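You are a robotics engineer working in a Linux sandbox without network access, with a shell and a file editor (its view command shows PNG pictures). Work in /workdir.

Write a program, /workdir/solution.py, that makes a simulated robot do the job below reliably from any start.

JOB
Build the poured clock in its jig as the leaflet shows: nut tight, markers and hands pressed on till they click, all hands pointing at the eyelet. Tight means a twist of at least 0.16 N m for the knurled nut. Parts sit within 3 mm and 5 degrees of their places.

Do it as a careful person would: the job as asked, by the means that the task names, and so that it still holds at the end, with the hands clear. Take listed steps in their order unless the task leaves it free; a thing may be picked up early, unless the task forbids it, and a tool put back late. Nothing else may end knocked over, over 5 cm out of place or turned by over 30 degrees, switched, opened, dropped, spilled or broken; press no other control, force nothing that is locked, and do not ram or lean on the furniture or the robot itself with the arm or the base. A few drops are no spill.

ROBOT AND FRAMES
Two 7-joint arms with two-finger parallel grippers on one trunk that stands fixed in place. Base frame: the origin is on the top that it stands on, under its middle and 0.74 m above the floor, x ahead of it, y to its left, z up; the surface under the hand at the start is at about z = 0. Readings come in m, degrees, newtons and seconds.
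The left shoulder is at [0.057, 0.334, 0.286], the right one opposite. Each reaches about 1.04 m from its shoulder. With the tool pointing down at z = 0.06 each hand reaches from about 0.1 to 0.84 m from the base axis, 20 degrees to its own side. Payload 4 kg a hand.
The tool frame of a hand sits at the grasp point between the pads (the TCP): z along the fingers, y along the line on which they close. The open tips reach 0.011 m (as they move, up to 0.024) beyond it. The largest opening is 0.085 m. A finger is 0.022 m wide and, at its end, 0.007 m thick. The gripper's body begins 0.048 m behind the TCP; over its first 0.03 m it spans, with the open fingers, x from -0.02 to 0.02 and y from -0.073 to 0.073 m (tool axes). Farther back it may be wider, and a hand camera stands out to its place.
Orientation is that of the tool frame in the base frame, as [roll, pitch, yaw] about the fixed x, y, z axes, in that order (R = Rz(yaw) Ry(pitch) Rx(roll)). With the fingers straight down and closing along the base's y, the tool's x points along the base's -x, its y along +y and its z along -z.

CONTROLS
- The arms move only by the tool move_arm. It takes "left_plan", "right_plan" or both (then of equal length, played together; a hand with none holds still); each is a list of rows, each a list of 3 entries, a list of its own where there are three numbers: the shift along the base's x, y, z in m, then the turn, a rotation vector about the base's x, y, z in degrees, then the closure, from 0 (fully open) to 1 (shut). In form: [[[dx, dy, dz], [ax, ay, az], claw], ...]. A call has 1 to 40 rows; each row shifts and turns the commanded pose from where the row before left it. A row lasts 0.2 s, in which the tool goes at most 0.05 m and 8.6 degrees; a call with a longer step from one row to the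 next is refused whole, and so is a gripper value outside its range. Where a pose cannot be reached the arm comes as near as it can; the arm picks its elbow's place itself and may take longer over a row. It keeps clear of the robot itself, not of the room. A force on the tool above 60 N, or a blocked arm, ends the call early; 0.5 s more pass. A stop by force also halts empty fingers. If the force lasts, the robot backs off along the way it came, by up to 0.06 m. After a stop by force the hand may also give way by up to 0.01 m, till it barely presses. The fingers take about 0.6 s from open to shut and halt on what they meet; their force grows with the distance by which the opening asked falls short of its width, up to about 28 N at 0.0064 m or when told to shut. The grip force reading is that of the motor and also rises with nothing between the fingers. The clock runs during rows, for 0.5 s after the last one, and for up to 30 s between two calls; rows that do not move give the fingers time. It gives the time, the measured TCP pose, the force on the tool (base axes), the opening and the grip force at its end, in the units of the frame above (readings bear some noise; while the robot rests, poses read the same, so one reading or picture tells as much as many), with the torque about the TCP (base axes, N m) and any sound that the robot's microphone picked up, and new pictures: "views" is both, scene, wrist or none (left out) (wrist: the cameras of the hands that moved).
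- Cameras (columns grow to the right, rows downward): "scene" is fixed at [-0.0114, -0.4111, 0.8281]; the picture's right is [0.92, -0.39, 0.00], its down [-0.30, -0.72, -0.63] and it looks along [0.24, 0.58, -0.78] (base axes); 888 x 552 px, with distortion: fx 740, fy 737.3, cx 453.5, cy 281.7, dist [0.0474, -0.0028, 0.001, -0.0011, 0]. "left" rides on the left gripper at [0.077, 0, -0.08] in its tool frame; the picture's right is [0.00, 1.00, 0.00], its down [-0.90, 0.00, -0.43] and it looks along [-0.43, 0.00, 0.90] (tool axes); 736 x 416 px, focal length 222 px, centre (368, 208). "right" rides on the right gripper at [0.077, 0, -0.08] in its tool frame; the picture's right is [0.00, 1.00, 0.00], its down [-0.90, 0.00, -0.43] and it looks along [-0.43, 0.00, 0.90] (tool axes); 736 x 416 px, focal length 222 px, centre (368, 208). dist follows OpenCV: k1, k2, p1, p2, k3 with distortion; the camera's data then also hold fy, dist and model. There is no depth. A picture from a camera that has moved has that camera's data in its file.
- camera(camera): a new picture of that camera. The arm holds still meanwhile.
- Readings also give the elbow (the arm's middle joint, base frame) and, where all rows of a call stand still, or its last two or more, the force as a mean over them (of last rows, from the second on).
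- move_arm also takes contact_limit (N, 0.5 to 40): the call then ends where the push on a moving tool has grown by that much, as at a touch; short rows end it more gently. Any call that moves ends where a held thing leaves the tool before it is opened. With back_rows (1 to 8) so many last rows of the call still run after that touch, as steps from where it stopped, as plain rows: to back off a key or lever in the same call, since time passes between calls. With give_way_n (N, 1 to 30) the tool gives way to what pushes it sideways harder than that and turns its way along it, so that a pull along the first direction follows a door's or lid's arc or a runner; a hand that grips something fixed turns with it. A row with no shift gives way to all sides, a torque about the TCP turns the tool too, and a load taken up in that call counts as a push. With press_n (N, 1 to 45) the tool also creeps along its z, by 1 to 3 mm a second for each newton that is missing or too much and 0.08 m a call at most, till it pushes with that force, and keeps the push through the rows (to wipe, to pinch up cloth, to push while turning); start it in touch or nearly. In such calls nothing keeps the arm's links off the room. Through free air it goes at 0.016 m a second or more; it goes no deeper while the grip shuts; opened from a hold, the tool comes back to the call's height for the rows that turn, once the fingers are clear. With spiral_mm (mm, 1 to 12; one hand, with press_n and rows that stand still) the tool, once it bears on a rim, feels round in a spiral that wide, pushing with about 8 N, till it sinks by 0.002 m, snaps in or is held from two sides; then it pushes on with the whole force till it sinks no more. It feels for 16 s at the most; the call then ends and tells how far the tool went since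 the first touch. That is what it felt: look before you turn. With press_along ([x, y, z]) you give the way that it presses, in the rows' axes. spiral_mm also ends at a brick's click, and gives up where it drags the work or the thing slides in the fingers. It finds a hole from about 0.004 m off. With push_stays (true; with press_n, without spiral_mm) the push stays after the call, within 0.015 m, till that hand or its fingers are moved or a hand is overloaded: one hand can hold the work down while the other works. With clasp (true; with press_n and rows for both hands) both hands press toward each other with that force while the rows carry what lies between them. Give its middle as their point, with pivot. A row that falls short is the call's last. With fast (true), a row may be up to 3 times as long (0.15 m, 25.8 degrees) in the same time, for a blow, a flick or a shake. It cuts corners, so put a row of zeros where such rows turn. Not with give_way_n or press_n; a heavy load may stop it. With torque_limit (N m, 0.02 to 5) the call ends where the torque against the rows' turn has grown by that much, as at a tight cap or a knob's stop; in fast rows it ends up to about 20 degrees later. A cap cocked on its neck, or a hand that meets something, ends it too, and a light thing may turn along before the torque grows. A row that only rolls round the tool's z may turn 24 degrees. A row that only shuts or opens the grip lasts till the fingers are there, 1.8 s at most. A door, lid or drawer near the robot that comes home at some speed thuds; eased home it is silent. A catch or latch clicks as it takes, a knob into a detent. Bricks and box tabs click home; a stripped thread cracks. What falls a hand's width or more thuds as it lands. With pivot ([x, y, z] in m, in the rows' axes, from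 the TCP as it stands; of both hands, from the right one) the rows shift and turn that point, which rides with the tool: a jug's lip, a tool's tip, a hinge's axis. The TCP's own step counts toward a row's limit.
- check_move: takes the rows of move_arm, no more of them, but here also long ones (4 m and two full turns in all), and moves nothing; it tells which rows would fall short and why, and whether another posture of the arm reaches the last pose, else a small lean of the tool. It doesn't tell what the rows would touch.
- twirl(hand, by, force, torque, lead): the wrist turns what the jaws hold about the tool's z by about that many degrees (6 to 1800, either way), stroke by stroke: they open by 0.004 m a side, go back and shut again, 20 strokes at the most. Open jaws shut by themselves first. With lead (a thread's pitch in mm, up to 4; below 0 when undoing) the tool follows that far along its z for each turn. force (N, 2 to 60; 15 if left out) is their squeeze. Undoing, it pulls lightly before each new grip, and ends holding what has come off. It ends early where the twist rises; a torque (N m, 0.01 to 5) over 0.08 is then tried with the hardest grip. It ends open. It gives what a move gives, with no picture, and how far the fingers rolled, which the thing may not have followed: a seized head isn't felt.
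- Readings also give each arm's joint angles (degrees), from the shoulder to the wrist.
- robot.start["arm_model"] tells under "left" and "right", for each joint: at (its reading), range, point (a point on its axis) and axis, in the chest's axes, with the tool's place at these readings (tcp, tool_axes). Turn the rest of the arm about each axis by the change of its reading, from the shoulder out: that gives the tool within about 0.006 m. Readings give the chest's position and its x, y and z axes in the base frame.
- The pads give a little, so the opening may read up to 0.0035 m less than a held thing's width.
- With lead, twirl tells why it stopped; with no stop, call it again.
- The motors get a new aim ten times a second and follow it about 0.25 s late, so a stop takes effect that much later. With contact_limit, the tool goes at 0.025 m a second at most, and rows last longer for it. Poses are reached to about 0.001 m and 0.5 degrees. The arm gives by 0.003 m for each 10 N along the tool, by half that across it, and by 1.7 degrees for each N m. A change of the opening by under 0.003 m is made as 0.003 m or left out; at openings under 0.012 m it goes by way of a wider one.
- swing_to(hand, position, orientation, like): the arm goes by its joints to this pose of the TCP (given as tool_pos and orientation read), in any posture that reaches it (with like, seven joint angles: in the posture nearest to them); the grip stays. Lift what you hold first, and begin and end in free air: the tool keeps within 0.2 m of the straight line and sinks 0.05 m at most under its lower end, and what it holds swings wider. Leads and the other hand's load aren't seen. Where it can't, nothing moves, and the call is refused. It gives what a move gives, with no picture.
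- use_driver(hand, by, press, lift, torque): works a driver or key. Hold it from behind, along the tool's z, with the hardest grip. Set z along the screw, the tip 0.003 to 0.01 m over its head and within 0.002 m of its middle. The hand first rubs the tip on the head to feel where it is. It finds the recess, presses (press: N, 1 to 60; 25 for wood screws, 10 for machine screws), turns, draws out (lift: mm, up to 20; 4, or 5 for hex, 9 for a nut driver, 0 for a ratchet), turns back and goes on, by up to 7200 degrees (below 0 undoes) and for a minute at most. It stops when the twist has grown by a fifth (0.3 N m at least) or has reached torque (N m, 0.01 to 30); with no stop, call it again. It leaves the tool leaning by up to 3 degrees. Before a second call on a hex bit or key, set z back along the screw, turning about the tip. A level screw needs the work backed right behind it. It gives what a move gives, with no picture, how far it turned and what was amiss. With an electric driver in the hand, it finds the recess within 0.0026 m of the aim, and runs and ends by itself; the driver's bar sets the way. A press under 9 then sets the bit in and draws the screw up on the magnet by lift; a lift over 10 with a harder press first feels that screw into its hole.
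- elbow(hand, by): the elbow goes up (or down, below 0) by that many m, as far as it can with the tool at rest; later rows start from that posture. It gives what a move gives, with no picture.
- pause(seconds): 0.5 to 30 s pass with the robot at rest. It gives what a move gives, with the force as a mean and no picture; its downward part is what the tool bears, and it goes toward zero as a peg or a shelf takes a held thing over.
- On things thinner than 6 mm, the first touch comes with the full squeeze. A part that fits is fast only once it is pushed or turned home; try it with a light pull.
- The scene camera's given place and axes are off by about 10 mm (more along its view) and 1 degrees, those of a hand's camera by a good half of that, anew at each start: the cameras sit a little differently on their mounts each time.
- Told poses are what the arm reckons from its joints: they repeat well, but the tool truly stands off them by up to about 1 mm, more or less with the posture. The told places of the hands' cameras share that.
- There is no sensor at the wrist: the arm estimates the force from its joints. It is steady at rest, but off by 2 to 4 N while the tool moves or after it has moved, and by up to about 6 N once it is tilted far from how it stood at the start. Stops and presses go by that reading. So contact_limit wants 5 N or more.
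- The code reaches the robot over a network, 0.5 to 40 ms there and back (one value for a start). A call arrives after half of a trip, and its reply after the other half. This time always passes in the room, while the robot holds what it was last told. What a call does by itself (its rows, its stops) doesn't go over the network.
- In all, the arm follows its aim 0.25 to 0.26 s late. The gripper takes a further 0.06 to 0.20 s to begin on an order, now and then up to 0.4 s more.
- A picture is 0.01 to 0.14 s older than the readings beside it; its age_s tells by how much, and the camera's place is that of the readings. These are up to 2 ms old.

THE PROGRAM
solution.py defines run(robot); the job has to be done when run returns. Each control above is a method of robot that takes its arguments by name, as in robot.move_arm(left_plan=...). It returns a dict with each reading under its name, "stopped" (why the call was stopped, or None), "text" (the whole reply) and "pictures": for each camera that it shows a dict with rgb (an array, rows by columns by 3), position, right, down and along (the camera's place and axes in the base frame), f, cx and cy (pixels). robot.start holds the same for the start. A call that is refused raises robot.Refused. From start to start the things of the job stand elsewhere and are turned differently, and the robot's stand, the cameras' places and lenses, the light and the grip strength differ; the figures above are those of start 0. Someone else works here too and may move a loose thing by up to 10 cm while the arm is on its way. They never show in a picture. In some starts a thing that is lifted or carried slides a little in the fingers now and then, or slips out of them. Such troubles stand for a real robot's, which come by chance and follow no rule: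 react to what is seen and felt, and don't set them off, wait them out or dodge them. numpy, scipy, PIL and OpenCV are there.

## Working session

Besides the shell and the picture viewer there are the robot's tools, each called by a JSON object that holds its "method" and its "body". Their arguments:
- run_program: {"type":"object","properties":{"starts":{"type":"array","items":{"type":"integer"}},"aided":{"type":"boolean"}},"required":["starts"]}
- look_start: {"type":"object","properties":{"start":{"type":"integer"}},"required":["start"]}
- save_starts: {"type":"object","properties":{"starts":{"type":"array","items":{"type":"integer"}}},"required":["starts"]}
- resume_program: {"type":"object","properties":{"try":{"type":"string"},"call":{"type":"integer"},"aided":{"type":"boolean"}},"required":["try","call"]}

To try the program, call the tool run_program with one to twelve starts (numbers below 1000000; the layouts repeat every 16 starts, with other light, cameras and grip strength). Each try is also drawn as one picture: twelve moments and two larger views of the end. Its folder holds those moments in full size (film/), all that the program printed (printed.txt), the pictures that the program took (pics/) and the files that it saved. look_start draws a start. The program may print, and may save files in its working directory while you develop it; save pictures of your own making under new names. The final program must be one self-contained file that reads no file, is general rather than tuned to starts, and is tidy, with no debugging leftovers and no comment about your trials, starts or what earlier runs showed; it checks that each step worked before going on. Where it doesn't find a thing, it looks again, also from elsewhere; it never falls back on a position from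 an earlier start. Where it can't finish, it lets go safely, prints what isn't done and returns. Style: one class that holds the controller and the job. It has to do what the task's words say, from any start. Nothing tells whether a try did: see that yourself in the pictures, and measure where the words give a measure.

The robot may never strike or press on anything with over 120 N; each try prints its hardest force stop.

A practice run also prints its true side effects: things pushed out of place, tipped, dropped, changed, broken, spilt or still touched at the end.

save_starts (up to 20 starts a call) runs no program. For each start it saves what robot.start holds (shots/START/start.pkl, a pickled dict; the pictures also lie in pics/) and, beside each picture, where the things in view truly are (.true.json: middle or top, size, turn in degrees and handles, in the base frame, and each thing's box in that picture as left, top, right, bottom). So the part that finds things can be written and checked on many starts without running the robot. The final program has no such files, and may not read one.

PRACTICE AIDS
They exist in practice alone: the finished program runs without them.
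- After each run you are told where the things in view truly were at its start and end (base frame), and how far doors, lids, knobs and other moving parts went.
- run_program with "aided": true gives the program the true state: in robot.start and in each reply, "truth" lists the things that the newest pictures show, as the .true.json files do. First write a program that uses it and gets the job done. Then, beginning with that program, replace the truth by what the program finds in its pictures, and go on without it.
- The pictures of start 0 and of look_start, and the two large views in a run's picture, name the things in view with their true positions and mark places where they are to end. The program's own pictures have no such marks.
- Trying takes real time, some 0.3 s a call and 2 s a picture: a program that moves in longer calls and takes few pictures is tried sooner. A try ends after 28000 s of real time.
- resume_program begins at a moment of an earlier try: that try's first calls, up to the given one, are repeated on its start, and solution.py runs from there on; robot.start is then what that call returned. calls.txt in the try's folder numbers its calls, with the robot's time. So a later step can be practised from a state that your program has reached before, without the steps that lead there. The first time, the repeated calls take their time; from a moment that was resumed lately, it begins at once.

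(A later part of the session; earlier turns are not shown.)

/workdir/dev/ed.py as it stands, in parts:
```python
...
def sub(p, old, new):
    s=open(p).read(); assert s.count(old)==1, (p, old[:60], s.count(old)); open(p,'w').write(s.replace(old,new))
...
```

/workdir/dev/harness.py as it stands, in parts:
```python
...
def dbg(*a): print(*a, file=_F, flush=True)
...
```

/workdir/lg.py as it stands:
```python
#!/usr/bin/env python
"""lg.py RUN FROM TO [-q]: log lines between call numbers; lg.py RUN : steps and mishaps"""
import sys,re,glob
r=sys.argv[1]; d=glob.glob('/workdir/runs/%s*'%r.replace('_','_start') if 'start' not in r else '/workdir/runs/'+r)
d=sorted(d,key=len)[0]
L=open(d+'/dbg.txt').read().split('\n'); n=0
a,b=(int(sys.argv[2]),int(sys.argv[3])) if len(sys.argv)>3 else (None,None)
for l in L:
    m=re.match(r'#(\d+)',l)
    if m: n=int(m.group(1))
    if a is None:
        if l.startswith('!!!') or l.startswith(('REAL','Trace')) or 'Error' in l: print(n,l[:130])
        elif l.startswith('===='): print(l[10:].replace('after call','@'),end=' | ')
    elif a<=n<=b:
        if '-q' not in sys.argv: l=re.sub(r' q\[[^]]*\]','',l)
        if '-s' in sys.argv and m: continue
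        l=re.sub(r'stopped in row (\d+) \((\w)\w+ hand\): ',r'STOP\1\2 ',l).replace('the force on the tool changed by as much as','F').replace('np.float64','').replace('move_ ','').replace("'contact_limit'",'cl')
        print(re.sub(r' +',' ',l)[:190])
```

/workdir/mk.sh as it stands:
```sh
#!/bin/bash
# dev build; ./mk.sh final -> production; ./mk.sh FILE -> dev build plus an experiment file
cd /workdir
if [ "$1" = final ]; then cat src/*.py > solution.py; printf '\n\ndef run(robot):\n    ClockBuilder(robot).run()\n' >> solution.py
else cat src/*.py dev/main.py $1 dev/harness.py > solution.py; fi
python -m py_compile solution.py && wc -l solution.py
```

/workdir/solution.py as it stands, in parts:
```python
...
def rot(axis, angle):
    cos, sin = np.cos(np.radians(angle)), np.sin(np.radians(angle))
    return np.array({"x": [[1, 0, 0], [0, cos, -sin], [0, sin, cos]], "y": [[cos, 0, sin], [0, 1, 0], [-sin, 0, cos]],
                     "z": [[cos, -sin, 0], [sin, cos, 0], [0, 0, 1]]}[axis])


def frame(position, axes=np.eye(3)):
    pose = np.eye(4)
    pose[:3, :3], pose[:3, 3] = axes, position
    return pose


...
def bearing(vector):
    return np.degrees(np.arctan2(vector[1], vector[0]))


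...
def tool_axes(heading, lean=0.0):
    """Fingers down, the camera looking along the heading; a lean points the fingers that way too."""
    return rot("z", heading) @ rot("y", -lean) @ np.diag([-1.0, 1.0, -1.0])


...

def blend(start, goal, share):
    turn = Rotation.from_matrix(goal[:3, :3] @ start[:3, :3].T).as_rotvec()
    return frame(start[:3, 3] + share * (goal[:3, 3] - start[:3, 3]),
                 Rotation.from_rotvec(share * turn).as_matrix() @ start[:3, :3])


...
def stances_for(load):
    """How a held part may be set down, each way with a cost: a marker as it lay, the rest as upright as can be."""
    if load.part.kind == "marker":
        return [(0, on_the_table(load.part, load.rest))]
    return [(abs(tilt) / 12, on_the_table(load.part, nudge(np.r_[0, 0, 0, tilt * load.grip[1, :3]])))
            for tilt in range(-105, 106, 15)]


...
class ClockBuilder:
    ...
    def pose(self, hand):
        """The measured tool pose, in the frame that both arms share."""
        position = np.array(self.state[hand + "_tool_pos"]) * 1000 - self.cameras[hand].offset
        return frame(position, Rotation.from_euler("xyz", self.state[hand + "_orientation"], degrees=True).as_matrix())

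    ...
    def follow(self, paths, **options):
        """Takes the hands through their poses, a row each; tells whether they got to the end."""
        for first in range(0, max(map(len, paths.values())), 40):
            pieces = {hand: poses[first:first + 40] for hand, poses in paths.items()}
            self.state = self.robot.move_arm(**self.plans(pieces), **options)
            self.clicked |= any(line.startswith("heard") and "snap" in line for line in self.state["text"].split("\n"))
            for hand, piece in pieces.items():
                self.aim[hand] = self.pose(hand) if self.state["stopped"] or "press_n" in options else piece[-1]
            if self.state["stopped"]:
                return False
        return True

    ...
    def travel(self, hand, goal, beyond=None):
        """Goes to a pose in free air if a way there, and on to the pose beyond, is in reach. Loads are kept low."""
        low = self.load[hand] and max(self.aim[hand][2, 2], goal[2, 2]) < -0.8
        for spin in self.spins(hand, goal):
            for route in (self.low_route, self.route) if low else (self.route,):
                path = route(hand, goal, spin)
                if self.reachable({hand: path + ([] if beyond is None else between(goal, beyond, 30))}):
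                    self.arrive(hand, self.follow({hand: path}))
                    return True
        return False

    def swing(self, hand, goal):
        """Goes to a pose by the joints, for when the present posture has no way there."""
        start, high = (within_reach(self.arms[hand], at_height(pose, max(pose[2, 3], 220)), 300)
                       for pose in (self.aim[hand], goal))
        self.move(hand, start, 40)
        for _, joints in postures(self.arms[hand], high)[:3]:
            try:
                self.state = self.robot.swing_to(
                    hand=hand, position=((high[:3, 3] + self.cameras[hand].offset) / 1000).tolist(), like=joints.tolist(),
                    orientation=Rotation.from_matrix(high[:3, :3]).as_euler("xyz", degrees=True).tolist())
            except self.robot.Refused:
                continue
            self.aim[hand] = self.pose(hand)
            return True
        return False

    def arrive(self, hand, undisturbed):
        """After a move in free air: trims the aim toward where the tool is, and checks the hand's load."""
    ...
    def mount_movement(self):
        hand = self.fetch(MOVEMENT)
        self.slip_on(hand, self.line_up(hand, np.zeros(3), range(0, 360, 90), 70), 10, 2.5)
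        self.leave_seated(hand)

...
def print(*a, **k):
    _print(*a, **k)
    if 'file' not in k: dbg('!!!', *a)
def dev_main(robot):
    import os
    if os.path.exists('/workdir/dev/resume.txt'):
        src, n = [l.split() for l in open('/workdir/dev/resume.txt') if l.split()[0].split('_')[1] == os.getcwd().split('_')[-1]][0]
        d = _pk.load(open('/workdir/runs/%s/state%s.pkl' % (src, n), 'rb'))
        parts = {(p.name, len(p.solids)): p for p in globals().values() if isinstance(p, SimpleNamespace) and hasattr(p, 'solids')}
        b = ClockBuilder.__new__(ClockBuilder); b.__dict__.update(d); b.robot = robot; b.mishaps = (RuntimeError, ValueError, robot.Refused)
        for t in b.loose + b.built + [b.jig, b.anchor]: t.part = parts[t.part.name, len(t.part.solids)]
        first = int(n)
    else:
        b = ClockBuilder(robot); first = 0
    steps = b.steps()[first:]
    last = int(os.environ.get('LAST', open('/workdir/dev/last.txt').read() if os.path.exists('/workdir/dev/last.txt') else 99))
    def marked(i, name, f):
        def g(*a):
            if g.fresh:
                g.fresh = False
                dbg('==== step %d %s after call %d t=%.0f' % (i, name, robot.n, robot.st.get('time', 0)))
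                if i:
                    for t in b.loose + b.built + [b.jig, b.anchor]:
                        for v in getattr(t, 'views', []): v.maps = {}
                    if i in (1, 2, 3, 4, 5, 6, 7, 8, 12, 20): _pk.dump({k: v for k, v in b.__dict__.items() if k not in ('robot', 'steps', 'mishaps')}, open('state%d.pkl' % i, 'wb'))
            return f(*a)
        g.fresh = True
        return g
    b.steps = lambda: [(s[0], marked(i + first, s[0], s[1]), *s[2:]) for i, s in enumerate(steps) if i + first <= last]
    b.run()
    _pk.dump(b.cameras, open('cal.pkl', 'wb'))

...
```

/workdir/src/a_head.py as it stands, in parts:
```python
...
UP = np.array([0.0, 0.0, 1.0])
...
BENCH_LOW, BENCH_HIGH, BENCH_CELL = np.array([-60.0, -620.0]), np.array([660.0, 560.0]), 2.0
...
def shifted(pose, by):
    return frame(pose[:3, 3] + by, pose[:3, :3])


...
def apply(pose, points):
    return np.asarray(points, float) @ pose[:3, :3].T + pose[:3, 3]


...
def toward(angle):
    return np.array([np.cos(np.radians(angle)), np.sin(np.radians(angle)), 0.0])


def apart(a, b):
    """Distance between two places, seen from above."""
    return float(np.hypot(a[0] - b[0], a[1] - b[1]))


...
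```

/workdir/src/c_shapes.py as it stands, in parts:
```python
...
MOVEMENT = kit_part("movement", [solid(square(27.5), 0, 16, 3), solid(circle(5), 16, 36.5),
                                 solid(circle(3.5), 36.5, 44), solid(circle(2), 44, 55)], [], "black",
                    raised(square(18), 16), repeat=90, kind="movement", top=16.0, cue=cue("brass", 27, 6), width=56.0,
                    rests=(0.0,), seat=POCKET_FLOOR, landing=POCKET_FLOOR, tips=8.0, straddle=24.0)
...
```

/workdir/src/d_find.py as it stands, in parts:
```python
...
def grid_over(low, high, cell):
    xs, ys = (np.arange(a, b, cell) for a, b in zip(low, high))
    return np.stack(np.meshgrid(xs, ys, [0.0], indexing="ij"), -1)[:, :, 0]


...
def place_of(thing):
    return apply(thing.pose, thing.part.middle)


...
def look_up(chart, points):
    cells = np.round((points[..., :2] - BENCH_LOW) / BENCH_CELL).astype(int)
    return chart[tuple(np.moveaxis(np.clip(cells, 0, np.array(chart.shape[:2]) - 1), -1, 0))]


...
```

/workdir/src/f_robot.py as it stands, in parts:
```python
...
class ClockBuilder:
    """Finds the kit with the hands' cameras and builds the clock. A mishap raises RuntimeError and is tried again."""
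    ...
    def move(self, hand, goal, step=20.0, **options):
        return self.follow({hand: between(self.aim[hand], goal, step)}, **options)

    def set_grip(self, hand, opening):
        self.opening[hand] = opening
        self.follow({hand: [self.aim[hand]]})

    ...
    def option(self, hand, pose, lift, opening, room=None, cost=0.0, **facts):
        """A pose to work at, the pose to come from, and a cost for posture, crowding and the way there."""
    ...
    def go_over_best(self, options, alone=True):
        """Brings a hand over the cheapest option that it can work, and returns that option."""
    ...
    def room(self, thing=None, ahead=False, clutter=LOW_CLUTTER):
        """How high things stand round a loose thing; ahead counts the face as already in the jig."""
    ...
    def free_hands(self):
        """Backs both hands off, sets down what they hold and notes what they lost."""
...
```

```bash
cd /workdir && grep -n "hardest" runs/036_start47/dbg.txt | head -1; ./lg.py 036_47 400 480 | grep -v "check" | cut -c1-170 | sed "s/'stops so far: 1, the hardest at 67 N'/S67/"
```

```text
547:#467 t646 move_ l [280.1  38.8  85.8] [168 -22  30] w15.7 F[36.9 17.8 12.5] q[ 101   31   37  133   26   13 -122]  ['stops so far: 1, the hardest at 67 N', 'stopped in row 20 (left hand): the force on the tool passed its limit at 67 N (the readings are from after the']
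#400 t603 l [ 97.5 -196.5 132.7] [-180 -18 -64] w85.1 F[ 0.7 -3. 0.4] 
 * over left [ 95.9 -195.4 133.1] h-244 lean18 cost1.6
#401 cam l
#408 t604 l [ 96.5 -196.7 220.1] [-180 -18 -64] w85.1 F[ 0.6 -0.8 -1. ] 
#409 swing_to REFUSED it found no way there; nothing moved
#410 swing_to REFUSED it found no way there; nothing moved
#411 swing_to REFUSED it found no way there; nothing moved
#412 t605 l [ 96.9 -196.7 219.9] [-180 -18 -64] w85.1 F[ 0.7 -1. -1.1] 
#413 swing_to REFUSED it found no way there; nothing moved
#414 swing_to REFUSED it found no way there; nothing moved
#415 swing_to REFUSED it found no way there; nothing moved
#416 t606 l [ 96.9 -196.7 219.9] [-180 -18 -64] w85.1 F[ 0.7 -1. -1.1] 
#417 swing_to REFUSED it found no way there; nothing moved
#418 swing_to REFUSED it found no way there; nothing moved
#419 swing_to REFUSED it found no way there; nothing moved
 * seek large marker [ 104.7 -245.7 9. ] ax[ 0.6 -0.4 0.7] yaw-38.6 q0.53 TRUE [ 104. -245. 7.] tilt43 yaw-11.0
#432 t625 l [ 96.9 -196.6 219.9] [-180 -18 -64] w23.1 F[ 0.8 -1.1 -1.1] 
#433 t629 swing l [ 89.7 -219.8 219.5] [171 -24 -35] w23.1 F[ 0.9 0.5 -2.6] 
#435 t631 l [ 88.1 -219.7 86.5] [171 -25 -35] w23.1 F[-1.4 -2.7 -0.1] 
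 * over left move [ 103.5 -240.4 33. ] h-219 lean26 cost16.3
#436 cam l
 * confirm large marker [ 104.7 -245.7 9. ] ax[ 0.6 -0.4 0.7] yaw-38.6 q0.53 -> (array([ 0.2, -0.2, -0. ]), (0.53)) TRUE [ 104. -245. 7.] tilt43 yaw-11.0
#437 t634 l [ 99.4 -234.6 52.1] [171 -25 -34] w23.1 F[-1.1 -1. 2.3] {cl: 10} 
#438 t636 l [ 104.7 -241.7 32.5] [171 -25 -34] w23.1 F[-1. 0.4 1.4] {cl: 6} 
#439 t637 l [ 104.7 -241.6 32.4] [171 -25 -34] w16.1 F[-1.1 0.1 1.6] 
#440 t638 l [ 104.7 -242.6 47.6] [171 -25 -34] w16.1 F[ 0.3 0. -1.4] 
 * picked large marker move w16.1 force 22.8
#465 t641 l [ 105. -241.4 130.9] [171 -25 -34] w16.1 F[-1.3 -1.4 -1.4] 
#466 t641 l [ 104.9 -241.6 130.4] [171 -25 -34] w16.1 F[-1.3 -1.4 -1.1] 
 * over left [354.6 198.9 33.3] h-128 lean26 cost-0.9
#467 t646 l [280.1 38.8 85.8] [168 -22 30] w15.7 F[36.9 17.8 12.5] [S67, 'STOP20l the force on the tool passed its limit at 67 N (the r
#468 t647 l [281.6 39.7 86. ] [167 -22 31] w15.7 F[ 3.3 -2.2 0.8] {cl: 5} [S67, 'STOP4l F was asked; the commanded pose now li']
#469 t648 l [282.2 38.2 86.9] [167 -22 31] w24.8 F[ 4.5 -2.6 2.7] [S67]
#470 t650 l [254.2 40.3 139.8] [167 -22 31] w25.5 F[ 1.4 -1.7 1. ] [S67]
#472 t655 l [392.7 241. 69.8] [ 180 -45 -128] w22.4 F[-0.6 -0.5 0.8] [S67]
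 * over left mount [367.2 209.4 28.3] h52 lean45 cost2.1
#473 cam l
 * confirm large marker [360. 200. 9.4] ax[0.4 0.6 0.7] yaw52.4 q0.00 -> None TRUE [339. 50. 56.] tilt0 yaw128.0
#475 t660 l [360.2 197.6 139.2] [-180 0 96] w85.1 F[-0.1 0.1 -0.4] [S67]
 * over left [360. 200. 140.] h-83 lean0 cost0.5
#476 cam l
#478 t663 l [360.4 197.4 139.4] [-180 0 16] w85.1 F[ 0.6 -1.7 0.4] [S67]
 * over left [360. 200. 140.] h-163 lean0 cost0.5
#479 cam l
```

```bash
cd /workdir && awk '/^#440 /,/^#468 /' runs/036_start47/dbg.txt | cut -c1-330 | tail -22; cat dev/harness.py
```

```text
#447 check left hand would fall short: row 3, 4, 5, 6, 7, 8, 22, 23, 24, 25, 26, 27, 28, 29 (row 3: the arm would meet the other arm; short by 0.045 m and 0.0 degrees; another posture of the arm reaches the last pose)
#448 check left hand would fall short: row 2, 3, 4, 5, 6, 7, 8, 9, 10, 11, 12, 13 (row 2: the arm would meet the other arm; short by 0.014 m and 4.0 degrees; another posture of the arm reaches the last pose)
#449 check left hand would fall short: row 4, 5, 6, 7, 8, 9 (row 4: the arm would meet the other arm; short by 0.021 m and 0.0 degrees; another posture of the arm reaches the last pose)
#450 check left hand would fall short: row 3 (row 3: the arm would meet the other arm; short by 0.004 m and 0.0 degrees; another posture of the arm reaches the last pose)
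#451 check left hand would fall short: row 2, 3, 4, 5, 6, 20, 21, 22, 23, 24 (row 2: the arm would meet the other arm; short by 0.019 m and 0.0 degrees; another posture of the arm reaches the last pose)
#452 check left hand would fall short: row 3, 25, 26, 27, 28, 29, 30, 31, 32, 33, 35 (row 3: the arm would meet the other arm; short by 0.004 m and 0.0 degrees; another posture of the arm reaches the last pose)
#453 check left hand would fall short: row 2, 3, 4, 5, 6, 7, 8 (row 2: the arm would meet the other arm; short by 0.019 m and 0.0 degrees; another posture of the arm reaches the last pose)
#454 check left hand would fall short: row 3, 4 (row 3: the arm would meet the other arm; short by 0.004 m and 0.0 degrees; another posture of the arm reaches the last pose)
#455 check left hand would fall short: row 3, 4, 5, 6, 10 (row 3: the arm would meet the other arm; short by 0.045 m and 0.0 degrees; another posture of the arm reaches the last pose)
#456 check left hand would fall short: row 3 (row 3: the arm would meet the other arm; short by 0.004 m and 0.0 degrees; another posture of the arm reaches the last pose)
#457 check left hand would fall short: row 4, 5, 6, 7, 8, 9 (row 4: the arm would meet the other arm; short by 0.021 m and 0.0 degrees; another posture of the arm reaches the last pose)
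#458 check left hand would fall short: row 3 (row 3: the arm would meet the other arm; short by 0.004 m and 0.0 degrees; another posture of the arm reaches the last pose)
#459 check left hand would fall short: row 3, 4, 5, 6, 7, 8, 25, 26, 27 (row 3: the arm would meet the other arm; short by 0.052 m and 0.0 degrees; another posture of the arm reaches the last pose)
#460 check left hand would fall short: row 2, 3, 18, 19, 20, 21 (row 2: the arm would meet the other arm; short by 0.02 m and 5.0 degrees; another posture of the arm reaches the last pose)
#461 check left hand would fall short: row 2, 3, 4, 5, 6 (row 2: the arm would meet the other arm; short by 0.019 m and 0.0 degrees; another posture of the arm reaches the last pose)
#462 check left hand would fall short: row 3 (row 3: the arm would meet the other arm; short by 0.004 m and 0.0 degrees; another posture of the arm reaches the last pose)
#463 check left hand would fall short: row 3, 4, 5, 6 (row 3: the arm would meet the other arm; short by 0.045 m and 0.0 degrees; another posture of the arm reaches the last pose)
#465 t641 move_ l [ 105.  -241.4  130.9] [171 -25 -34] w16.1 F[-1.3 -1.4 -1.4] q[ 96  35   3 100  33  28 -85]  
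#466 t641 move_ l [ 104.9 -241.6  130.4] [171 -25 -34] w16.1 F[-1.3 -1.4 -1.1] q[ 96  35   3 100  33  28 -85]  
  * over left  [354.6 198.9  33.3] h-128 lean26 cost-0.9
#467 t646 move_ l [280.1  38.8  85.8] [168 -22  30] w15.7 F[36.9 17.8 12.5] q[ 101   31   37  133   26   13 -122]  ['stops so far: 1, the hardest at 67 N', 'stopped in row 20 (left hand): the force on the tool passed its limit at 67 N (the readings are from after the']
#468 t647 move_ l [281.6  39.7  86. ] [167 -22  31] w15.7 F[ 3.3 -2.2  0.8] q[ 101   31   37  133   26   13 -122] {'contact_limit': 5} ['stops so far: 1, the hardest at 67 N', 'stopped in row 4 (left hand): the force on the tool changed by as much as was asked; the commanded pose now li']


# ======== DEV HARNESS
import pickle as _pk, time as _tm, traceback as _tb
np.set_printoptions(precision=1, suppress=True, linewidth=200)
_F = open('dbg.txt', 'w')
def dbg(*a): print(*a, file=_F, flush=True)
class Spy:
    def __init__(s, robot):
        s.r = robot; s.start = robot.start; s.Refused = robot.Refused; s.n = 0; s.st = robot.start; s.pics = []; s.truth = robot.start.get('truth'); s.t0 = _tm.time()
    def __getattr__(s, name):
        def call(**kw):
            s.n += 1
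            try: r = getattr(s.r, name)(**kw)
            except s.Refused as e:
                dbg('#%d' % s.n, name, 'REFUSED', str(e)[:200]); raise
            if 'time' in r: s.st = r
            if r.get('truth'): s.truth = r['truth']
            if name == 'camera':
                h = kw['camera']; p = {k: v for k, v in r['pictures'][h].items() if k != 'rgb'}
                p.update(n=s.n, hand=h, truth=r.get('truth'), st={k: v for k, v in s.st.items() if k not in ('pictures', 'text', 'truth', 'arm_model')})
                s.pics.append(p); dbg('#%d cam %s' % (s.n, h[0]))
            elif name == 'check_move':
                if 'every row' not in r['text']: dbg('#%d check' % s.n, r['text'][:230].replace('\n', ' | '))
            else:
                hs = [h for h in HANDS if h + '_plan' in kw or kw.get('hand') == h]
                ex = [l[:110] for l in r['text'].split('\n') if not l.startswith(('time', 'left', 'right', 'chest'))]
                opt = {k: v for k, v in kw.items() if not k.endswith('_plan') and k not in ('hand', 'position', 'orientation', 'like')}
                dbg('#%d t%.0f' % (s.n, r['time']), name[:5], *['%s %s %s w%.1f F%s q%s' % (h[0], np.array(r[h + '_tool_pos']) * 1000, np.round(r[h + '_orientation']).astype(int), r[h + '_grip_width'] * 1000, np.array(r[h + '_ft_force']), np.round(r[h + '_joint angles']).astype(int)) for h in hs], opt or '', ex or '')
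            return r
        return call
    def save(s):
        _pk.dump(s.pics, open('log.pkl', 'wb')); dbg('REAL %.0f s, cpu %.0f s, %d pics, %.0f MB' % (_tm.time() - s.t0, _tm.process_time(), len(s.pics), __import__('resource').getrusage(0).ru_maxrss / 1000))
def run(robot):
    spy = Spy(robot)
    try: dev_main(spy)
    except Exception:
        dbg(_tb.format_exc()); print(_tb.format_exc()[-600:])
    spy.save()
```

```bash
cd /workdir && ./lg.py 036_52 96 262 | grep -v "check" | cut -c1-200 | awk 'NR<=400' | grep -E "held|lineup|short|!!!|picked|confirm|seek|====|press_n" | head -70
```

```text
 * confirm small marker [282.7 -42.6 5. ] ax[-0. -0. -1.] yaw-179.9 q0.41 -> (array([ 0.3, -0.3, 0. ]), (0.54)) TRUE [283. -42. 8.] tilt180 yaw-109.0
 * picked small marker pass w4.7 force 23.2
==== step 2 movement after call 108 t=175
 * confirm movement [362.1 388. -0. ] ax[-0. -0. 1.] yaw31.6 q0.47 -> (array([-0.1, 1.6, -0. ]), (0.48)) TRUE [362. 389. 27.] tilt0 yaw-57.0
 * picked movement mount w56.0 force 25.9
 * held movement d [ 2.4 -0. 0. ] dyaw -0.5 q0.32 at [317.6 50.1 78.2] TRUE [316. 51. 95.] tilt0 yaw-1.0
 * lineup shift [-2. -0.6] meas-aim [0.2 0.4 0.1]
 * short 2.9 () False
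#121 t211 l [316. 49.3 57.9] [-180 0 0] w56.0 F[-4.8 7.1 5.8] {'press_n': 8, 'spiral_mm': 3} ['the left tool went since the first touch: [0.0007, -0.0006, 0.0]']
 * short 2.6 () False
 * short 2.7 () False
 * short 2.7 () False
 * short 2.8 () False
 * short 2.8 () False
 * short 2.5 () False
 * short 2.7 () False
 * short 2.6 () False
 * short 2.7 () False
 * short 2.6 () False
 * short 2.7 () False
 * short 3.0 () False
 * short 2.7 () False
 * short 2.8 () False
 * short 2.9 () False
!!! Trying again: the movement does not go on.
 * confirm movement [160. 100. 7.2] ax[ 0.2 -0.1 1. ] yaw60.0 q0.00 -> None TRUE [166. 98. 27.] tilt0 yaw-30.0
 * seek movement [165. 96.3 -0. ] ax[-0. 0. 1.] yaw60.6 q0.55 TRUE [166. 98. 27.] tilt0 yaw-30.0
 * confirm movement [165. 96.3 -0. ] ax[-0. 0. 1.] yaw60.6 q0.55 -> (array([ 0.3, 1.2, -0. ]), (0.41)) TRUE [166. 98. 27.] tilt0 yaw-30.0
 * picked movement mount w56.0 force 25.8
 * held movement d [ 3.1 0. -0. ] dyaw -0.2 q0.35 at [312.4 48.5 78. ] TRUE [314. 48. 92.] tilt2 yaw0.0
 * lineup shift [3.4 0.5] meas-aim [ 0.3 -0.4 0. ]
 * short 11.4 () False
#201 t334 r [316.8 49.2 59.3] [180 -2 180] w56.0 F[ 0.6 -0.4 1.1] {'press_n': 8, 'spiral_mm': 3} ['the right tool went since the first touch: [-0.002, -0.001, -0.0054]', 'STOP3r it sank and 
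 * short 4.9 () False
 * short 5.5 () False
 * short 5.5 () False
 * short 5.6 () False
 * short 5.9 () False
 * short 5.7 () False
 * short 5.4 () False
 * short 5.2 () False
 * short 5.5 () False
 * short 5.6 () False
 * short 5.6 () False
 * short 5.7 () False
 * short 5.6 () False
 * short 5.5 () False
 * short 5.8 () False
!!! Trying again: the movement does not go on.
 * confirm movement [160. 100. 0.] ax[0. 0. 1.] yaw90.0 q0.00 -> (array([ 2.4, 0.3, -0. ]), (0.48)) TRUE [162. 101. 27.] tilt0 yaw0.0
 * picked movement mount w56.4 force 25.4
#260 t393 r [216.9 83.7 84.3] [ 180 0 -179] w11.6 F[-1. 0.3 0.6] ['STOP6r the held thing left the tool; the commanded pose is now the measured one']
!!! Trying again: the movement left the fingers.
```

```bash
cd /workdir && cat dev/t_held.py; python dev/t_held.py 036; cat dev/t_slip.py
```

```text
import glob,re,sys,collections,numpy as np
np.set_printoptions(precision=1,suppress=True,linewidth=200)
R=collections.defaultdict(list)
for d in sorted(sum((glob.glob('/workdir/runs/%s*'%p) for p in sys.argv[1:]),[])):
    L=[l for l in open(d+'/dbg.txt') if l.startswith(('  *','!!!'))]
    for i,l in enumerate(L):
        m=re.match(r'  \* held (.*) d \[(.*?)\] dyaw (\S+) q(\S+) at',l)
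        if m:
            k=0; j=i+2
            while j<len(L) and '* short' in L[j]: k+=1; j+=1
            R[m.group(1)].append((float(m.group(2).split()[0]),float(m.group(4)),k,d[-11:]))
for n,v in R.items():
    a=np.array([x[:3] for x in v])
    print(n,len(v),'d sd %.2f mean %.2f  q med %.2f'%(a[:,0].std(),a[:,0].mean(),np.median(a[:,1])),'| retried:',' '.join('%s:d%.1f,q%.2f,n%d'%(x[3].replace('_start','_'),x[0],x[1],x[2]) for x in v if x[2]>1), '| big ok:',' '.join('%.1f/%.2f'%x[:2] for x in v if x[2]==1 and abs(x[0])>1.3))
movement 12 d sd 1.41 mean 0.18  q med 0.36 | retried: 036_47:d-1.0,q0.30,n3 036_52:d2.4,q0.32,n16 036_52:d3.1,q0.35,n16 036_52:d0.4,q0.30,n2 036_53:d-0.6,q0.40,n2 036_54:d-1.2,q0.53,n2 036_55:d0.4,q0.34,n3 036_56:d-1.1,q0.44,n2 036_58:d-1.8,q0.38,n2 036_60:d0.3,q0.35,n2 | big ok: 
rubber washer 10 d sd 0.78 mean -0.40  q med 0.46 | retried: 036_47:d-0.6,q0.24,n2 036_52:d-1.6,q0.51,n3 036_54:d-0.1,q0.54,n2 036_55:d1.2,q0.54,n3 036_56:d-0.5,q0.42,n3 036_57:d0.4,q0.39,n2 036_60:d-0.9,q0.43,n2 | big ok: 
steel washer 10 d sd 0.43 mean 0.39  q med 0.60 | retried: 036_47:d-0.0,q0.38,n2 036_50:d-0.3,q0.65,n2 036_56:d0.6,q0.75,n2 036_57:d1.0,q0.32,n2 036_60:d0.7,q0.44,n2 | big ok: 
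nut 10 d sd 0.37 mean -0.26  q med 0.51 | retried: 036_57:d-0.6,q0.45,n2 | big ok: 
large marker 40 d sd 0.81 mean 0.15  q med 0.45 | retried: 036_50:d0.1,q0.45,n2 036_52:d1.0,q0.48,n2 036_54:d0.8,q0.44,n2 036_57:d1.0,q0.29,n2 | big ok: -1.7/0.60 1.8/0.33 1.8/0.39 1.5/0.47 1.5/0.45
small marker 80 d sd 0.76 mean 0.02  q med 0.11 | retried: 036_47:d-0.5,q0.00,n2 036_50:d-1.7,q0.00,n2 036_50:d1.0,q0.29,n2 036_50:d0.3,q0.00,n2 036_52:d-2.0,q0.24,n2 036_52:d-0.5,q0.21,n2 036_52:d0.4,q0.17,n2 036_52:d-0.6,q0.00,n2 036_52:d0.3,q0.00,n2 036_54:d-0.9,q0.49,n2 036_54:d-0.0,q0.00,n2 036_55:d0.6,q0.00,n2 036_55:d-0.1,q0.11,n2 036_55:d0.3,q0.00,n2 036_55:d-0.6,q0.41,n2 036_56:d-0.3,q0.22,n2 036_57:d1.0,q0.28,n2 036_58:d-0.4,q0.00,n2 036_58:d-0.5,q0.00,n2 036_58:d-0.5,q0.00,n2 036_60:d-0.0,q0.34,n2 036_60:d0.0,q0.00,n2 036_60:d-0.0,q0.00,n2 | big ok: 2.0/0.27 -1.4/0.28 1.5/0.00 1.8/0.36 1.6/0.00 -1.6/0.00
hour hand 10 d sd 0.41 mean 0.47  q med 0.55 | retried: 036_52:d1.0,q0.51,n2 036_54:d0.3,q0.68,n2 036_55:d0.5,q0.49,n2 036_58:d0.3,q0.64,n2 036_60:d0.3,q0.49,n2 | big ok: 1.4/0.65
minute hand 10 d sd 0.32 mean 0.43  q med 0.68 | retried: 036_52:d0.8,q0.70,n2 036_53:d-0.3,q0.78,n2 036_54:d0.4,q0.65,n2 036_55:d0.6,q0.56,n2 036_58:d0.1,q0.56,n2 036_60:d0.4,q0.64,n2 | big ok: 
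second hand 10 d sd 0.39 mean 0.04  q med 0.68 | retried: 036_53:d0.0,q0.75,n2 036_54:d0.0,q0.68,n2 036_55:d-0.0,q0.63,n2 036_58:d-0.1,q0.61,n2 | big ok: 
import glob,re,sys,numpy as np
np.set_printoptions(precision=1,suppress=True,linewidth=200)
for a in sys.argv[1:]:
    r,name=a.split(':'); d=glob.glob('/workdir/runs/'+r.replace('_','_start'))[0]
    L=open(d+'/dbg.txt').read().split('\n')
    for i,l in enumerate(L):
        if l.startswith('  * held '+name):
            print(r,re.sub(' +',' ',l)[2:],re.sub(' +',' ',L[i+1])[3:]); j=i+2; out=[];p0=None
            while L[j].startswith('#') or '* short' in L[j]:
                m=re.match(r'#\d+ t\d+ move_ \w \[(.*?)\] \[.*?\] w\S+ F\[(.*?)\]',L[j])
                if m:
                    p=np.array(m.group(1).split(),float); f=np.array(m.group(2).split(),float)
                    if p0 is None: p0=p
                    if 'limit' in L[j]: out.append('%.1f,%.1f'%tuple(p[:2]-p0[:2]))
                elif 'short' in L[j]: out[-1]+=':'+L[j].split()[2]
                j+=1
            print('   ',' '.join(out))
```

```bash
cd /workdir && for s in 54 55 56; do echo == $s; grep -E "\-> None|\* seek" runs/036_start$s/dbg.txt | sed 's/  */ /g' | cut -c1-190; ./lg.py 036_$s | head -3 | cut -c1-700; done; grep -h "spiral" runs/036_start*/dbg.txt | sed -E 's/.*spiral_mm.: 3\}//; s/-?[0-9]+\.[0-9]+/N/g; s/(left|right)/H/g; s/stops so far[^]]*N.,//' | sort | uniq -c | sort -rn | cut -c1-260
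```

```text
== 54
 * confirm large marker [160. -40. 10.] ax[-0. 0. 1.] yaw-0.1 q0.00 -> None TRUE [158. -41. 8.] tilt0 yaw138.0
 * seek large marker [157.9 -42.5 10. ] ax[-0. 0. 1.] yaw0.4 q0.54 TRUE [158. -41. 8.] tilt0 yaw138.0
 * confirm small marker [160. -40. 10.] ax[ 0. -0. 1.] yaw-0.0 q0.00 -> None TRUE [161. -40. 8.] tilt0 yaw172.0
 * seek small marker [161.2 -40.8 10. ] ax[-0. -0. 1.] yaw-0.5 q0.69 TRUE [161. -40. 8.] tilt0 yaw172.0
 * confirm small marker [422. 537.2 5. ] ax[ 0. 0. -1.] yaw180.0 q0.58 -> None TRUE [ 353. -136. 55.] tilt0 yaw172.0
 * seek small marker [ 242. -293.9 10. ] ax[-0. -0. 1.] yaw-0.3 q0.67 TRUE [ 242. -293. 8.] tilt0 yaw129.0
0 finding the kit @ 0 t=0 | 1 clearing round the jig @ 95 t=130 | 2 movement @ 95 t=130 | 3 rubber washer @ 112 t=199 | 4 face @ 133 t=232 | 5 steel washer @ 159 t=272 | 6 nut @ 176 t=297 | 7 tightening the nut @ 191 t=316 | 8 marker 12 @ 290 t=480 | 9 marker 3 @ 323 t=536 | 10 marker 6 @ 354 t=598 | 11 marker 9 @ 439 t=669 | 12 marker 1 @ 468 t=711 | 13 marker 2 @ 490 t=742 | 14 marker 4 @ 514 t=781 | 15 marker 5 @ 549 t=842 | 16 marker 7 @ 584 t=893 | 17 marker 8 @ 602 t=920 | 18 marker 10 @ 618 t=943 | 19 marker 11 @ 666 t=1024 | 20 hour hand @ 788 t=1260 | 21 minute hand @ 806 t=1288 | 22 second hand @ 824 t=1315 | 842 !!! The clock is built.
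844 REAL 2059 s, cpu 281 s, 123 pics, 271 MB
== 55
 * confirm large marker [ 380. -180. 7.7] ax[ 1. -0. 0.] yaw-3.3 q0.00 -> None TRUE [ 378. -179. 8.] tilt90 yaw88.0
 * seek large marker [ 380.4 -179.6 7.7] ax[ 1. -0. 0.] yaw-12.1 q0.64 TRUE [ 378. -179. 8.] tilt90 yaw88.0
0 finding the kit @ 0 t=0 | 1 clearing round the jig @ 96 t=123 | 2 movement @ 109 t=173 | 3 rubber washer @ 130 t=208 | 4 face @ 151 t=240 | 5 steel washer @ 172 t=268 | 6 nut @ 191 t=299 | 7 tightening the nut @ 208 t=324 | 8 marker 12 @ 300 t=486 | 9 marker 3 @ 357 t=576 | 10 marker 6 @ 401 t=676 | 11 marker 9 @ 417 t=697 | 12 marker 1 @ 433 t=720 | 13 marker 2 @ 449 t=740 | 14 marker 4 @ 465 t=762 | 15 marker 5 @ 483 t=794 | 16 marker 7 @ 499 t=814 | 17 marker 8 @ 517 t=847 | 18 marker 10 @ 535 t=881 | 19 marker 11 @ 553 t=916 | 20 hour hand @ 569 t=940 | 21 minute hand @ 587 t=967 | 22 second hand @ 605 t=992 | 623 !!! The clock is built.
625 REAL 1622 s, cpu 162 s, 83 pics, 270 MB
== 56
 * confirm large marker [ 106.5 -168.8 7.7] ax[1. 0.3 0. ] yaw18.3 q0.55 -> None TRUE [ 106. -169. 8.] tilt0 yaw142.0
 * seek large marker [ 106.8 -168.2 10. ] ax[ 0. -0. 1.] yaw-0.2 q0.65 TRUE [ 106. -169. 8.] tilt0 yaw142.0
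 * confirm large marker [ 157.1 -331.1 7.7] ax[0.5 0.9 0. ] yaw58.2 q0.47 -> None TRUE [ 156. -332. 8.] tilt0 yaw148.0
 * seek large marker [ 156. -332.1 10. ] ax[-0. -0. 1.] yaw-0.0 q0.79 TRUE [ 156. -332. 8.] tilt0 yaw148.0
 * confirm small marker [ 64.2 -144.4 10. ] ax[-0. 0. 1.] yaw-0.2 q0.54 -> None TRUE [252. -39. 55.] tilt0 yaw-87.0
 * seek small marker [ 243.9 -301.2 6. ] ax[ 0.2 1. -0. ] yaw-106.8 q0.47 TRUE [ 243. -305. 7.] tilt104 yaw156.0
 * confirm small marker [ 243.9 -301.2 6. ] ax[ 0.2 1. -0. ] yaw-106.8 q0.47 -> None TRUE [ 243. -305. 7.] tilt104 yaw156.0
 * seek small marker [ 244. -301.3 6. ] ax[ 0.1 1. -0. ] yaw-99.9 q0.46 TRUE [ 243. -305. 7.] tilt104 yaw156.0
0 finding the kit @ 0 t=0 | 1 clearing round the jig @ 99 t=129 | 2 movement @ 99 t=129 | 3 rubber washer @ 118 t=183 | 4 face @ 139 t=217 | 5 steel washer @ 159 t=242 | 6 nut @ 178 t=270 | 7 tightening the nut @ 193 t=289 | 8 marker 12 @ 280 t=447 | 9 marker 3 @ 313 t=501 | 10 marker 6 @ 332 t=534 | 11 marker 9 @ 363 t=592 | 12 marker 1 @ 403 t=666 | 13 marker 2 @ 421 t=694 | 14 marker 4 @ 437 t=715 | 15 marker 5 @ 453 t=735 | 16 marker 7 @ 469 t=755 | 17 marker 8 @ 485 t=775 | 18 marker 10 @ 501 t=798 | 19 marker 11 @ 519 t=828 | 20 hour hand @ 664 t=1114 | 21 minute hand @ 680 t=1135 | 22 second hand @ 696 t=1154 | 712 !!! The clock is built.
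714 REAL 1789 s, cpu 257 s, 118 pics, 270 MB
     40  ['the H tool went since the first touch: [N, N, N]', 'stopped in row 3 (H hand): it sank and bears again, or is held from two sides; the commanded pose is now th']
     11  ['the H tool went since the first touch: [N, N, N]', 'stopped in row 3 (H hand): it sank and bears again, or is held from two sides; the commanded pose is now t']
      3  ['the H tool went since the first touch: [N, N, N]']
      1  ['the H tool went since the first touch: [N, N, N]', 'stops so far: 1, the hardest at 67 N']
```

```bash
cd /workdir && for d in runs/02[4-9]_* runs/03[0-9]_*; do if ! grep -q "DROP" $d/dbg.txt 2>/dev/null; then x=$(grep -h "left the f\|left the hands" $d/dbg.txt 2>/dev/null | sed 's/!!! Trying again: the //; s/ left the fingers.//' | tr '\n' ','); n=$(grep -c "picked" $d/dbg.txt 2>/dev/null); echo "$(basename $d) picks=$n $x"; fi; done | awk '$2!="picks=0"' | column -c 200
```

```text
bash: column: command not found
```

```bash
cd /workdir && for d in runs/02[4-9]_* runs/03[0-9]_*; do if ! grep -q "DROP" $d/dbg.txt 2>/dev/null; then x=$(grep -h "left the f\|left the hands" $d/dbg.txt 2>/dev/null | sed 's/!!! Trying again: the //; s/ left the fingers.//' | tr '\n' ','); n=$(grep -c "picked" $d/dbg.txt 2>/dev/null); echo "$(basename $d|sed s/_start/_/):$n $x"; fi; done | tr '\n' ';'; echo; ./lg.py 036_52 352 362 | cut -c1-150; ./lg.py 036_53 110 118 | cut -c1-150
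```

```text
024_0:0 large marker,!!! Gave up: the large marker Not done: marker 3, marker 6, marker 9, marker 1, marker 2, marker 4, marker 5, marker 7, marker 8, marker 10, marker 11, hour hand, minute hand, second hand.,;024_1:0 face left the hands.,;024_2:0 ;024_3:0 ;024_4:0 ;025_0:0 small marker,;025_1:0 ;025_2:0 small marker,small marker,;025_3:0 ;025_4:0 ;026_2:0 ;027_1:0 ;028_18:3 ;028_19:0 ;028_20:0 ;028_21:0 ;028_22:15 ;028_24:7 ;028_25:0 ;028_26:25 ;028_27:8 ;028_28:0 ;029_34:20 small marker,;029_35:7 ;029_36:4 ;029_37:21 ;029_38:26 ;029_40:21 ;029_41:19 ;029_43:21 ;030_35: ;031_39:22 ;031_42:24 small marker,;031_44:20 ;031_45:21 ;031_46:21 ;031_47:1 movement,;031_48:20 ;031_49:20 ;031_51:22 ;031_52:2 movement,;032_51:0 ;033_46:0 ;034_48:0 ;036_47:22 large marker,small marker,;036_50:20 ;036_52:23 movement,nut,;036_53:21 small marker,;036_54:25 ;036_55:22 ;036_56:21 ;036_57:19 ;036_58:23 ;036_60:20 ;
#352 t524 l [316.4 50.1 137.3] [-180 0 -3] w31.9 F[-1.2 -0.3 -0.6] 
#353 cam l
==== step 6 nut after call 353 t=524
#355 t527 l [ 469.9 -178.2 100.3] [180 0 -3] w31.9 F[-1.3 -2.5 0.8] 
 * over left mount [ 467.1 -179.1 41.2] h-184 lean0 cost0.0
#356 cam l
 * confirm nut [ 467.1 -179.1 16. ] ax[ 0. -0. 1.] yaw-0.0 q0.53 -> (array([ 1. , -0.4, -0. ]), (0.68)) 
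#357 t529 l [ 469.9 -178.8 63.2] [180 0 -3] w31.9 F[-0.7 -0.1 0.8] {cl: 10} 
#358 t531 l [ 470.5 -179.2 40.4] [180 0 -3] w31.9 F[-2. -1.2 1. ] {cl: 6} 
#359 t532 l [ 470.4 -179.3 41.3] [180 0 -3] w22.4 F[-2.2 -1.7 1.2] 
#360 t533 l [ 470.5 -179.6 56.1] [180 0 -3] w0.0 F[-1.8 -1. 0.4] ['STOP3l the held thing left the tool; the commanded pose is now the measured one']
!!! Trying again: the nut left the fingers.
#361 t534 l [ 470.3 -179.4 106. ] [180 0 -3] w0.0 F[-1.1 -0.6 -1.3] 
#110 t178 l [ 273.8 -154.8 91.5] [-180 0 -90] w21.3 F[-0.7 -1.9 0.4] 
 * over left mount [ 274.6 -155.8 31.8] h90 lean0 cost0.3
#111 cam l
 * confirm small marker [ 274.6 -155.8 10. ] ax[-0. -0. 1.] yaw-0.2 q0.53 -> (array([ 0.5, -0.9, -0. ]), (0.68)) TRUE [ 275. -156. 8.] tilt0 yaw78.0
#112 t180 l [ 274.1 -155.6 52.2] [-180 0 -90] w21.3 F[-1.2 0.2 1.5] {cl: 10} 
#113 t182 l [ 274.8 -155.4 30.6] [-180 0 -90] w21.3 F[-0.7 0.2 0.5] {cl: 6} 
#114 t183 l [ 274.7 -155.3 30.5] [-180 0 -90] w11.9 F[-0.8 0.2 0.5] 
#115 t184 l [ 274.7 -155.8 45.3] [-180 0 -90] w11.9 F[-0.5 -0.3 -0.2] 
 * picked small marker mount w11.9 force 30.6
#117 t186 l [ 189.6 -138.6 63.7] [-180 0 -70] w0.0 F[-0.6 0.3 0.7] ['STOP7l the held thing left the tool; the commanded pose is now the measured one']
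!!! Trying again: the small marker left the fingers.
#118 t188 l [ 189.5 -138.6 114. ] [-180 0 -70] w0.0 F[-1.3 -0.6 1.1] 
```

```bash
cd /workdir && grep -hE "\* seek" runs/036_start52/dbg.txt runs/036_start47/dbg.txt runs/036_start53/dbg.txt | sed 's/  */ /g' | cut -c1-150; cat dev/ed.py; python -c "import scipy; print(scipy.__version__)"; cat > /tmp/e1.py <<'EOF'
import sys; sys.path.insert(0,'/workdir/dev')
from ed import *
sub(F,'''            for hand, piece in pieces.items():
                self.aim[hand] = self.pose(hand) if self.state["stopped"] or "press_n" in options else piece[-1]
            if self.state["stopped"]:
                return False
''','''            halted = self.state["stopped"] or any(np.linalg.norm((self.pose(hand) - piece[-1])[:3, 3]) > 25
                                                  for hand, piece in pieces.items())
            for hand, piece in pieces.items():
                self.aim[hand] = self.pose(hand) if halted or "press_n" in options else piece[-1]
            if halted:
                return False
''')
sub(F,'''                    self.arrive(hand, self.follow({hand: path}))
                    return True
''','''                    arrived = self.follow({hand: path})
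                    self.arrive(hand, not self.state["stopped"])
                    return arrived
''')
sub(F,'''range(0, 360, 90), 70), 10, 2.5)''','''range(0, 360, 90), 70), 10, 4.5)''')
sub(E,'abs(tilt) / 12','abs(tilt) / 6')
sub(F,'''orientation=Rotation.from_matrix(high[:3, :3]).as_euler("xyz", degrees=True).tolist())''','''orientation=roll_pitch_yaw(high))''')
sub(A,'''def blend(start''','''def roll_pitch_yaw(pose):
    yaw = bearing(pose[:3, 0])
    rest = rot("z", -yaw) @ pose[:3, :3]
    return [float(angle) for angle in (bearing(rest[1, 1:] * [1, -1]), bearing(rest[::2, 0] * [1, -1]), yaw)]


def blend(start''')
EOF
python /tmp/e1.py && ./mk.sh final && python - <<'EOF'
import sys; sys.path.insert(0,'/workdir')
from solution import *
R=Rotation.random(2000,random_state=1).as_matrix()
R=list(R)+[tool_axes(h,l) for h in range(0,360,30) for l in (90,-90,0)]
print(max(abs(Rotation.from_euler('xyz',roll_pitch_yaw(frame([0,0,0],r)),degrees=True).as_matrix()-r).max() for r in R))
EOF
```

```text
 * seek movement [165. 96.3 -0. ] ax[-0. 0. 1.] yaw60.6 q0.55 TRUE [166. 98. 27.] tilt0 yaw-30.0
 * seek movement [184.4 91.8 -0. ] ax[-0. 0. 1.] yaw2.4 q0.50 TRUE [184. 92. 27.] tilt0 yaw2.0
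 * seek nut [ 467.1 -180.4 14. ] ax[-0. -0. 1.] yaw-0.4 q0.75 
 * seek large marker [ 104.7 -245.7 9. ] ax[ 0.6 -0.4 0.7] yaw-38.6 q0.53 TRUE [ 104. -245. 7.] tilt43 yaw-11.0
 * seek large marker [281.3 32.5 62. ] ax[0.7 0.2 0.7] yaw19.5 q0.63 TRUE [280. 32. 60.] tilt43 yaw40.0
 * seek small marker [369.5 -35.6 6. ] ax[-0.1 -1. 0. ] yaw-95.3 q0.62 TRUE [370. -33. 6.] tilt90 yaw175.0
 * seek small marker [ 203.3 -153.5 6. ] ax[-0.9 -0.4 0. ] yaw-151.9 q0.70 TRUE [ 206. -152. 6.] tilt90 yaw114.0
A,B,C,D,E,F=['/workdir/src/'+n for n in ('a_head.py','b_camera.py','c_shapes.py','d_find.py','e_grasps.py','f_robot.py')]
def sub(p, old, new):
    s=open(p).read(); assert s.count(old)==1, (p, old[:60], s.count(old)); open(p,'w').write(s.replace(old,new))
def cut(p, a, b, new):
    """replace from marker a up to (not including) marker b; b None = end"""
    s=open(p).read(); assert s.count(a)==1,(a,s.count(a)); i=s.index(a); j=len(s) if b is None else s.index(b,i+1); open(p,'w').write(s[:i]+new+s[j:])
1.16.1
1600 solution.py
7.771561172376096e-16
```

```bash
cd /workdir && cat > dev/x24.py <<'EOF'
import os as _os
_start = int(_os.getcwd().split('start')[-1])
_rng = np.random.default_rng(_start + SEED)
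_line_up = ClockBuilder.line_up
def line_up(self, hand, place, turns, above):
    load = self.load[hand]
    todo = DROPS.get(load.part.name)
    if todo:
        kind = todo.pop(0)
        if kind == 'here':
            p = self.aim[hand][:3, 3] + np.r_[_rng.uniform(-5, 5, 2), 0]
            self.move(hand, frame(p, self.aim[hand][:3, :3]))
        else:
            if kind == 'jig':
                p = apply(self.clock, place) + _rng.uniform(15, 90) * toward(_rng.uniform(0, 360))
                p[2] = look_up(ndimage.maximum_filter(self.room()[..., 0], 45 if load.part is MOVEMENT else 15), p) + 12
            else:
                free = ndimage.distance_transform_edt(self.room()[..., 0] < 5) * BENCH_CELL
                spots = grid_over((200, -250), (450, 330), 10).reshape(-1, 3)
                spots = spots[look_up(free, spots) > (25 if kind == 'table' else -1)]
                p = spots[_rng.integers(len(spots))].copy()
                p[2] = 35 if kind == 'table' else look_up(ndimage.maximum_filter(self.room(clutter=46)[..., 0], 25), p) + 22
            self.go_over_best([self.option(hand, frame(p, rot('z', t) @ rot('y', _rng.uniform(-10, 10))) @ np.linalg.inv(load.grip), 0, 0) for t in range(0, 360, 30)])
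        dbg('  * DROP', kind, load.part.name, p)
        self.set_grip(hand, load.width + 25)
        self.move(hand, shifted(self.aim[hand], 40 * UP))
        self.set_grip(hand, 0)
        self.arrive(hand, True)
    return _line_up(self, hand, place, turns, above)
ClockBuilder.line_up = line_up
_steps = ClockBuilder.steps
ClockBuilder.steps = lambda self: [s for i, s in enumerate(_steps(self)) if i in STEPS]
_attempt = ClockBuilder.attempt
def attempt(self, step, *a):
    try: return _attempt(self, step, *a)
    except self.mishaps as m:
        print('FAILED STEP', m); self.lost = []
        with suppress(*self.mishaps): self.free_hands()
        self.lost = []
ClockBuilder.attempt = attempt
TRIES = 4
def _true(self, t):
    key = {'hour': 'hour', 'minute': 'minute', 'second': 'second'}.get(t.part.name.split()[0], t.part.name.split()[0])
    T = [u for u in self.robot.truth or [] if key in u['name']]
    if not T: return ''
    u = min(T, key=lambda u: apart(np.array(u['centre']) * 1000, place_of(t)))
    return 'TRUE %s tilt%s yaw%s' % (np.array(u['centre']) * 1000, u['tilt'], u['yaw'])
EOF
python - <<'EOF'
import pickle
L=pickle.load(open('/workdir/runs/036_start52/log.pkl','rb'))
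print(sorted({u['name'] for p in L for u in p['truth'] or []}))
EOF
cat > dev/x25.py <<'EOF'
SEED = 0
import os as _os
_k = int(_os.getcwd().split('start')[-1]) % 3
_kinds = [['here', 'table'], ['table', 'jig'], ['jig', 'here']][_k]
DROPS = {n: list(_kinds) for n in ('rubber washer', 'steel washer', 'nut')}
STEPS = (0, 1, 2, 3, 4, 5, 6)
EOF
cat dev/x24.py >> dev/x25.py; ./mk.sh dev/x25.py; ls dev/resume.txt dev/last.txt
```

```text
['clock movement', 'large hour marker', 'poured clock face', 'rubber washer', 'small hour marker', 'steel washer']
1765 solution.pyls: cannot access 'dev/resume.txt': No such file or directory
ls: cannot access 'dev/last.txt': No such file or directory
```

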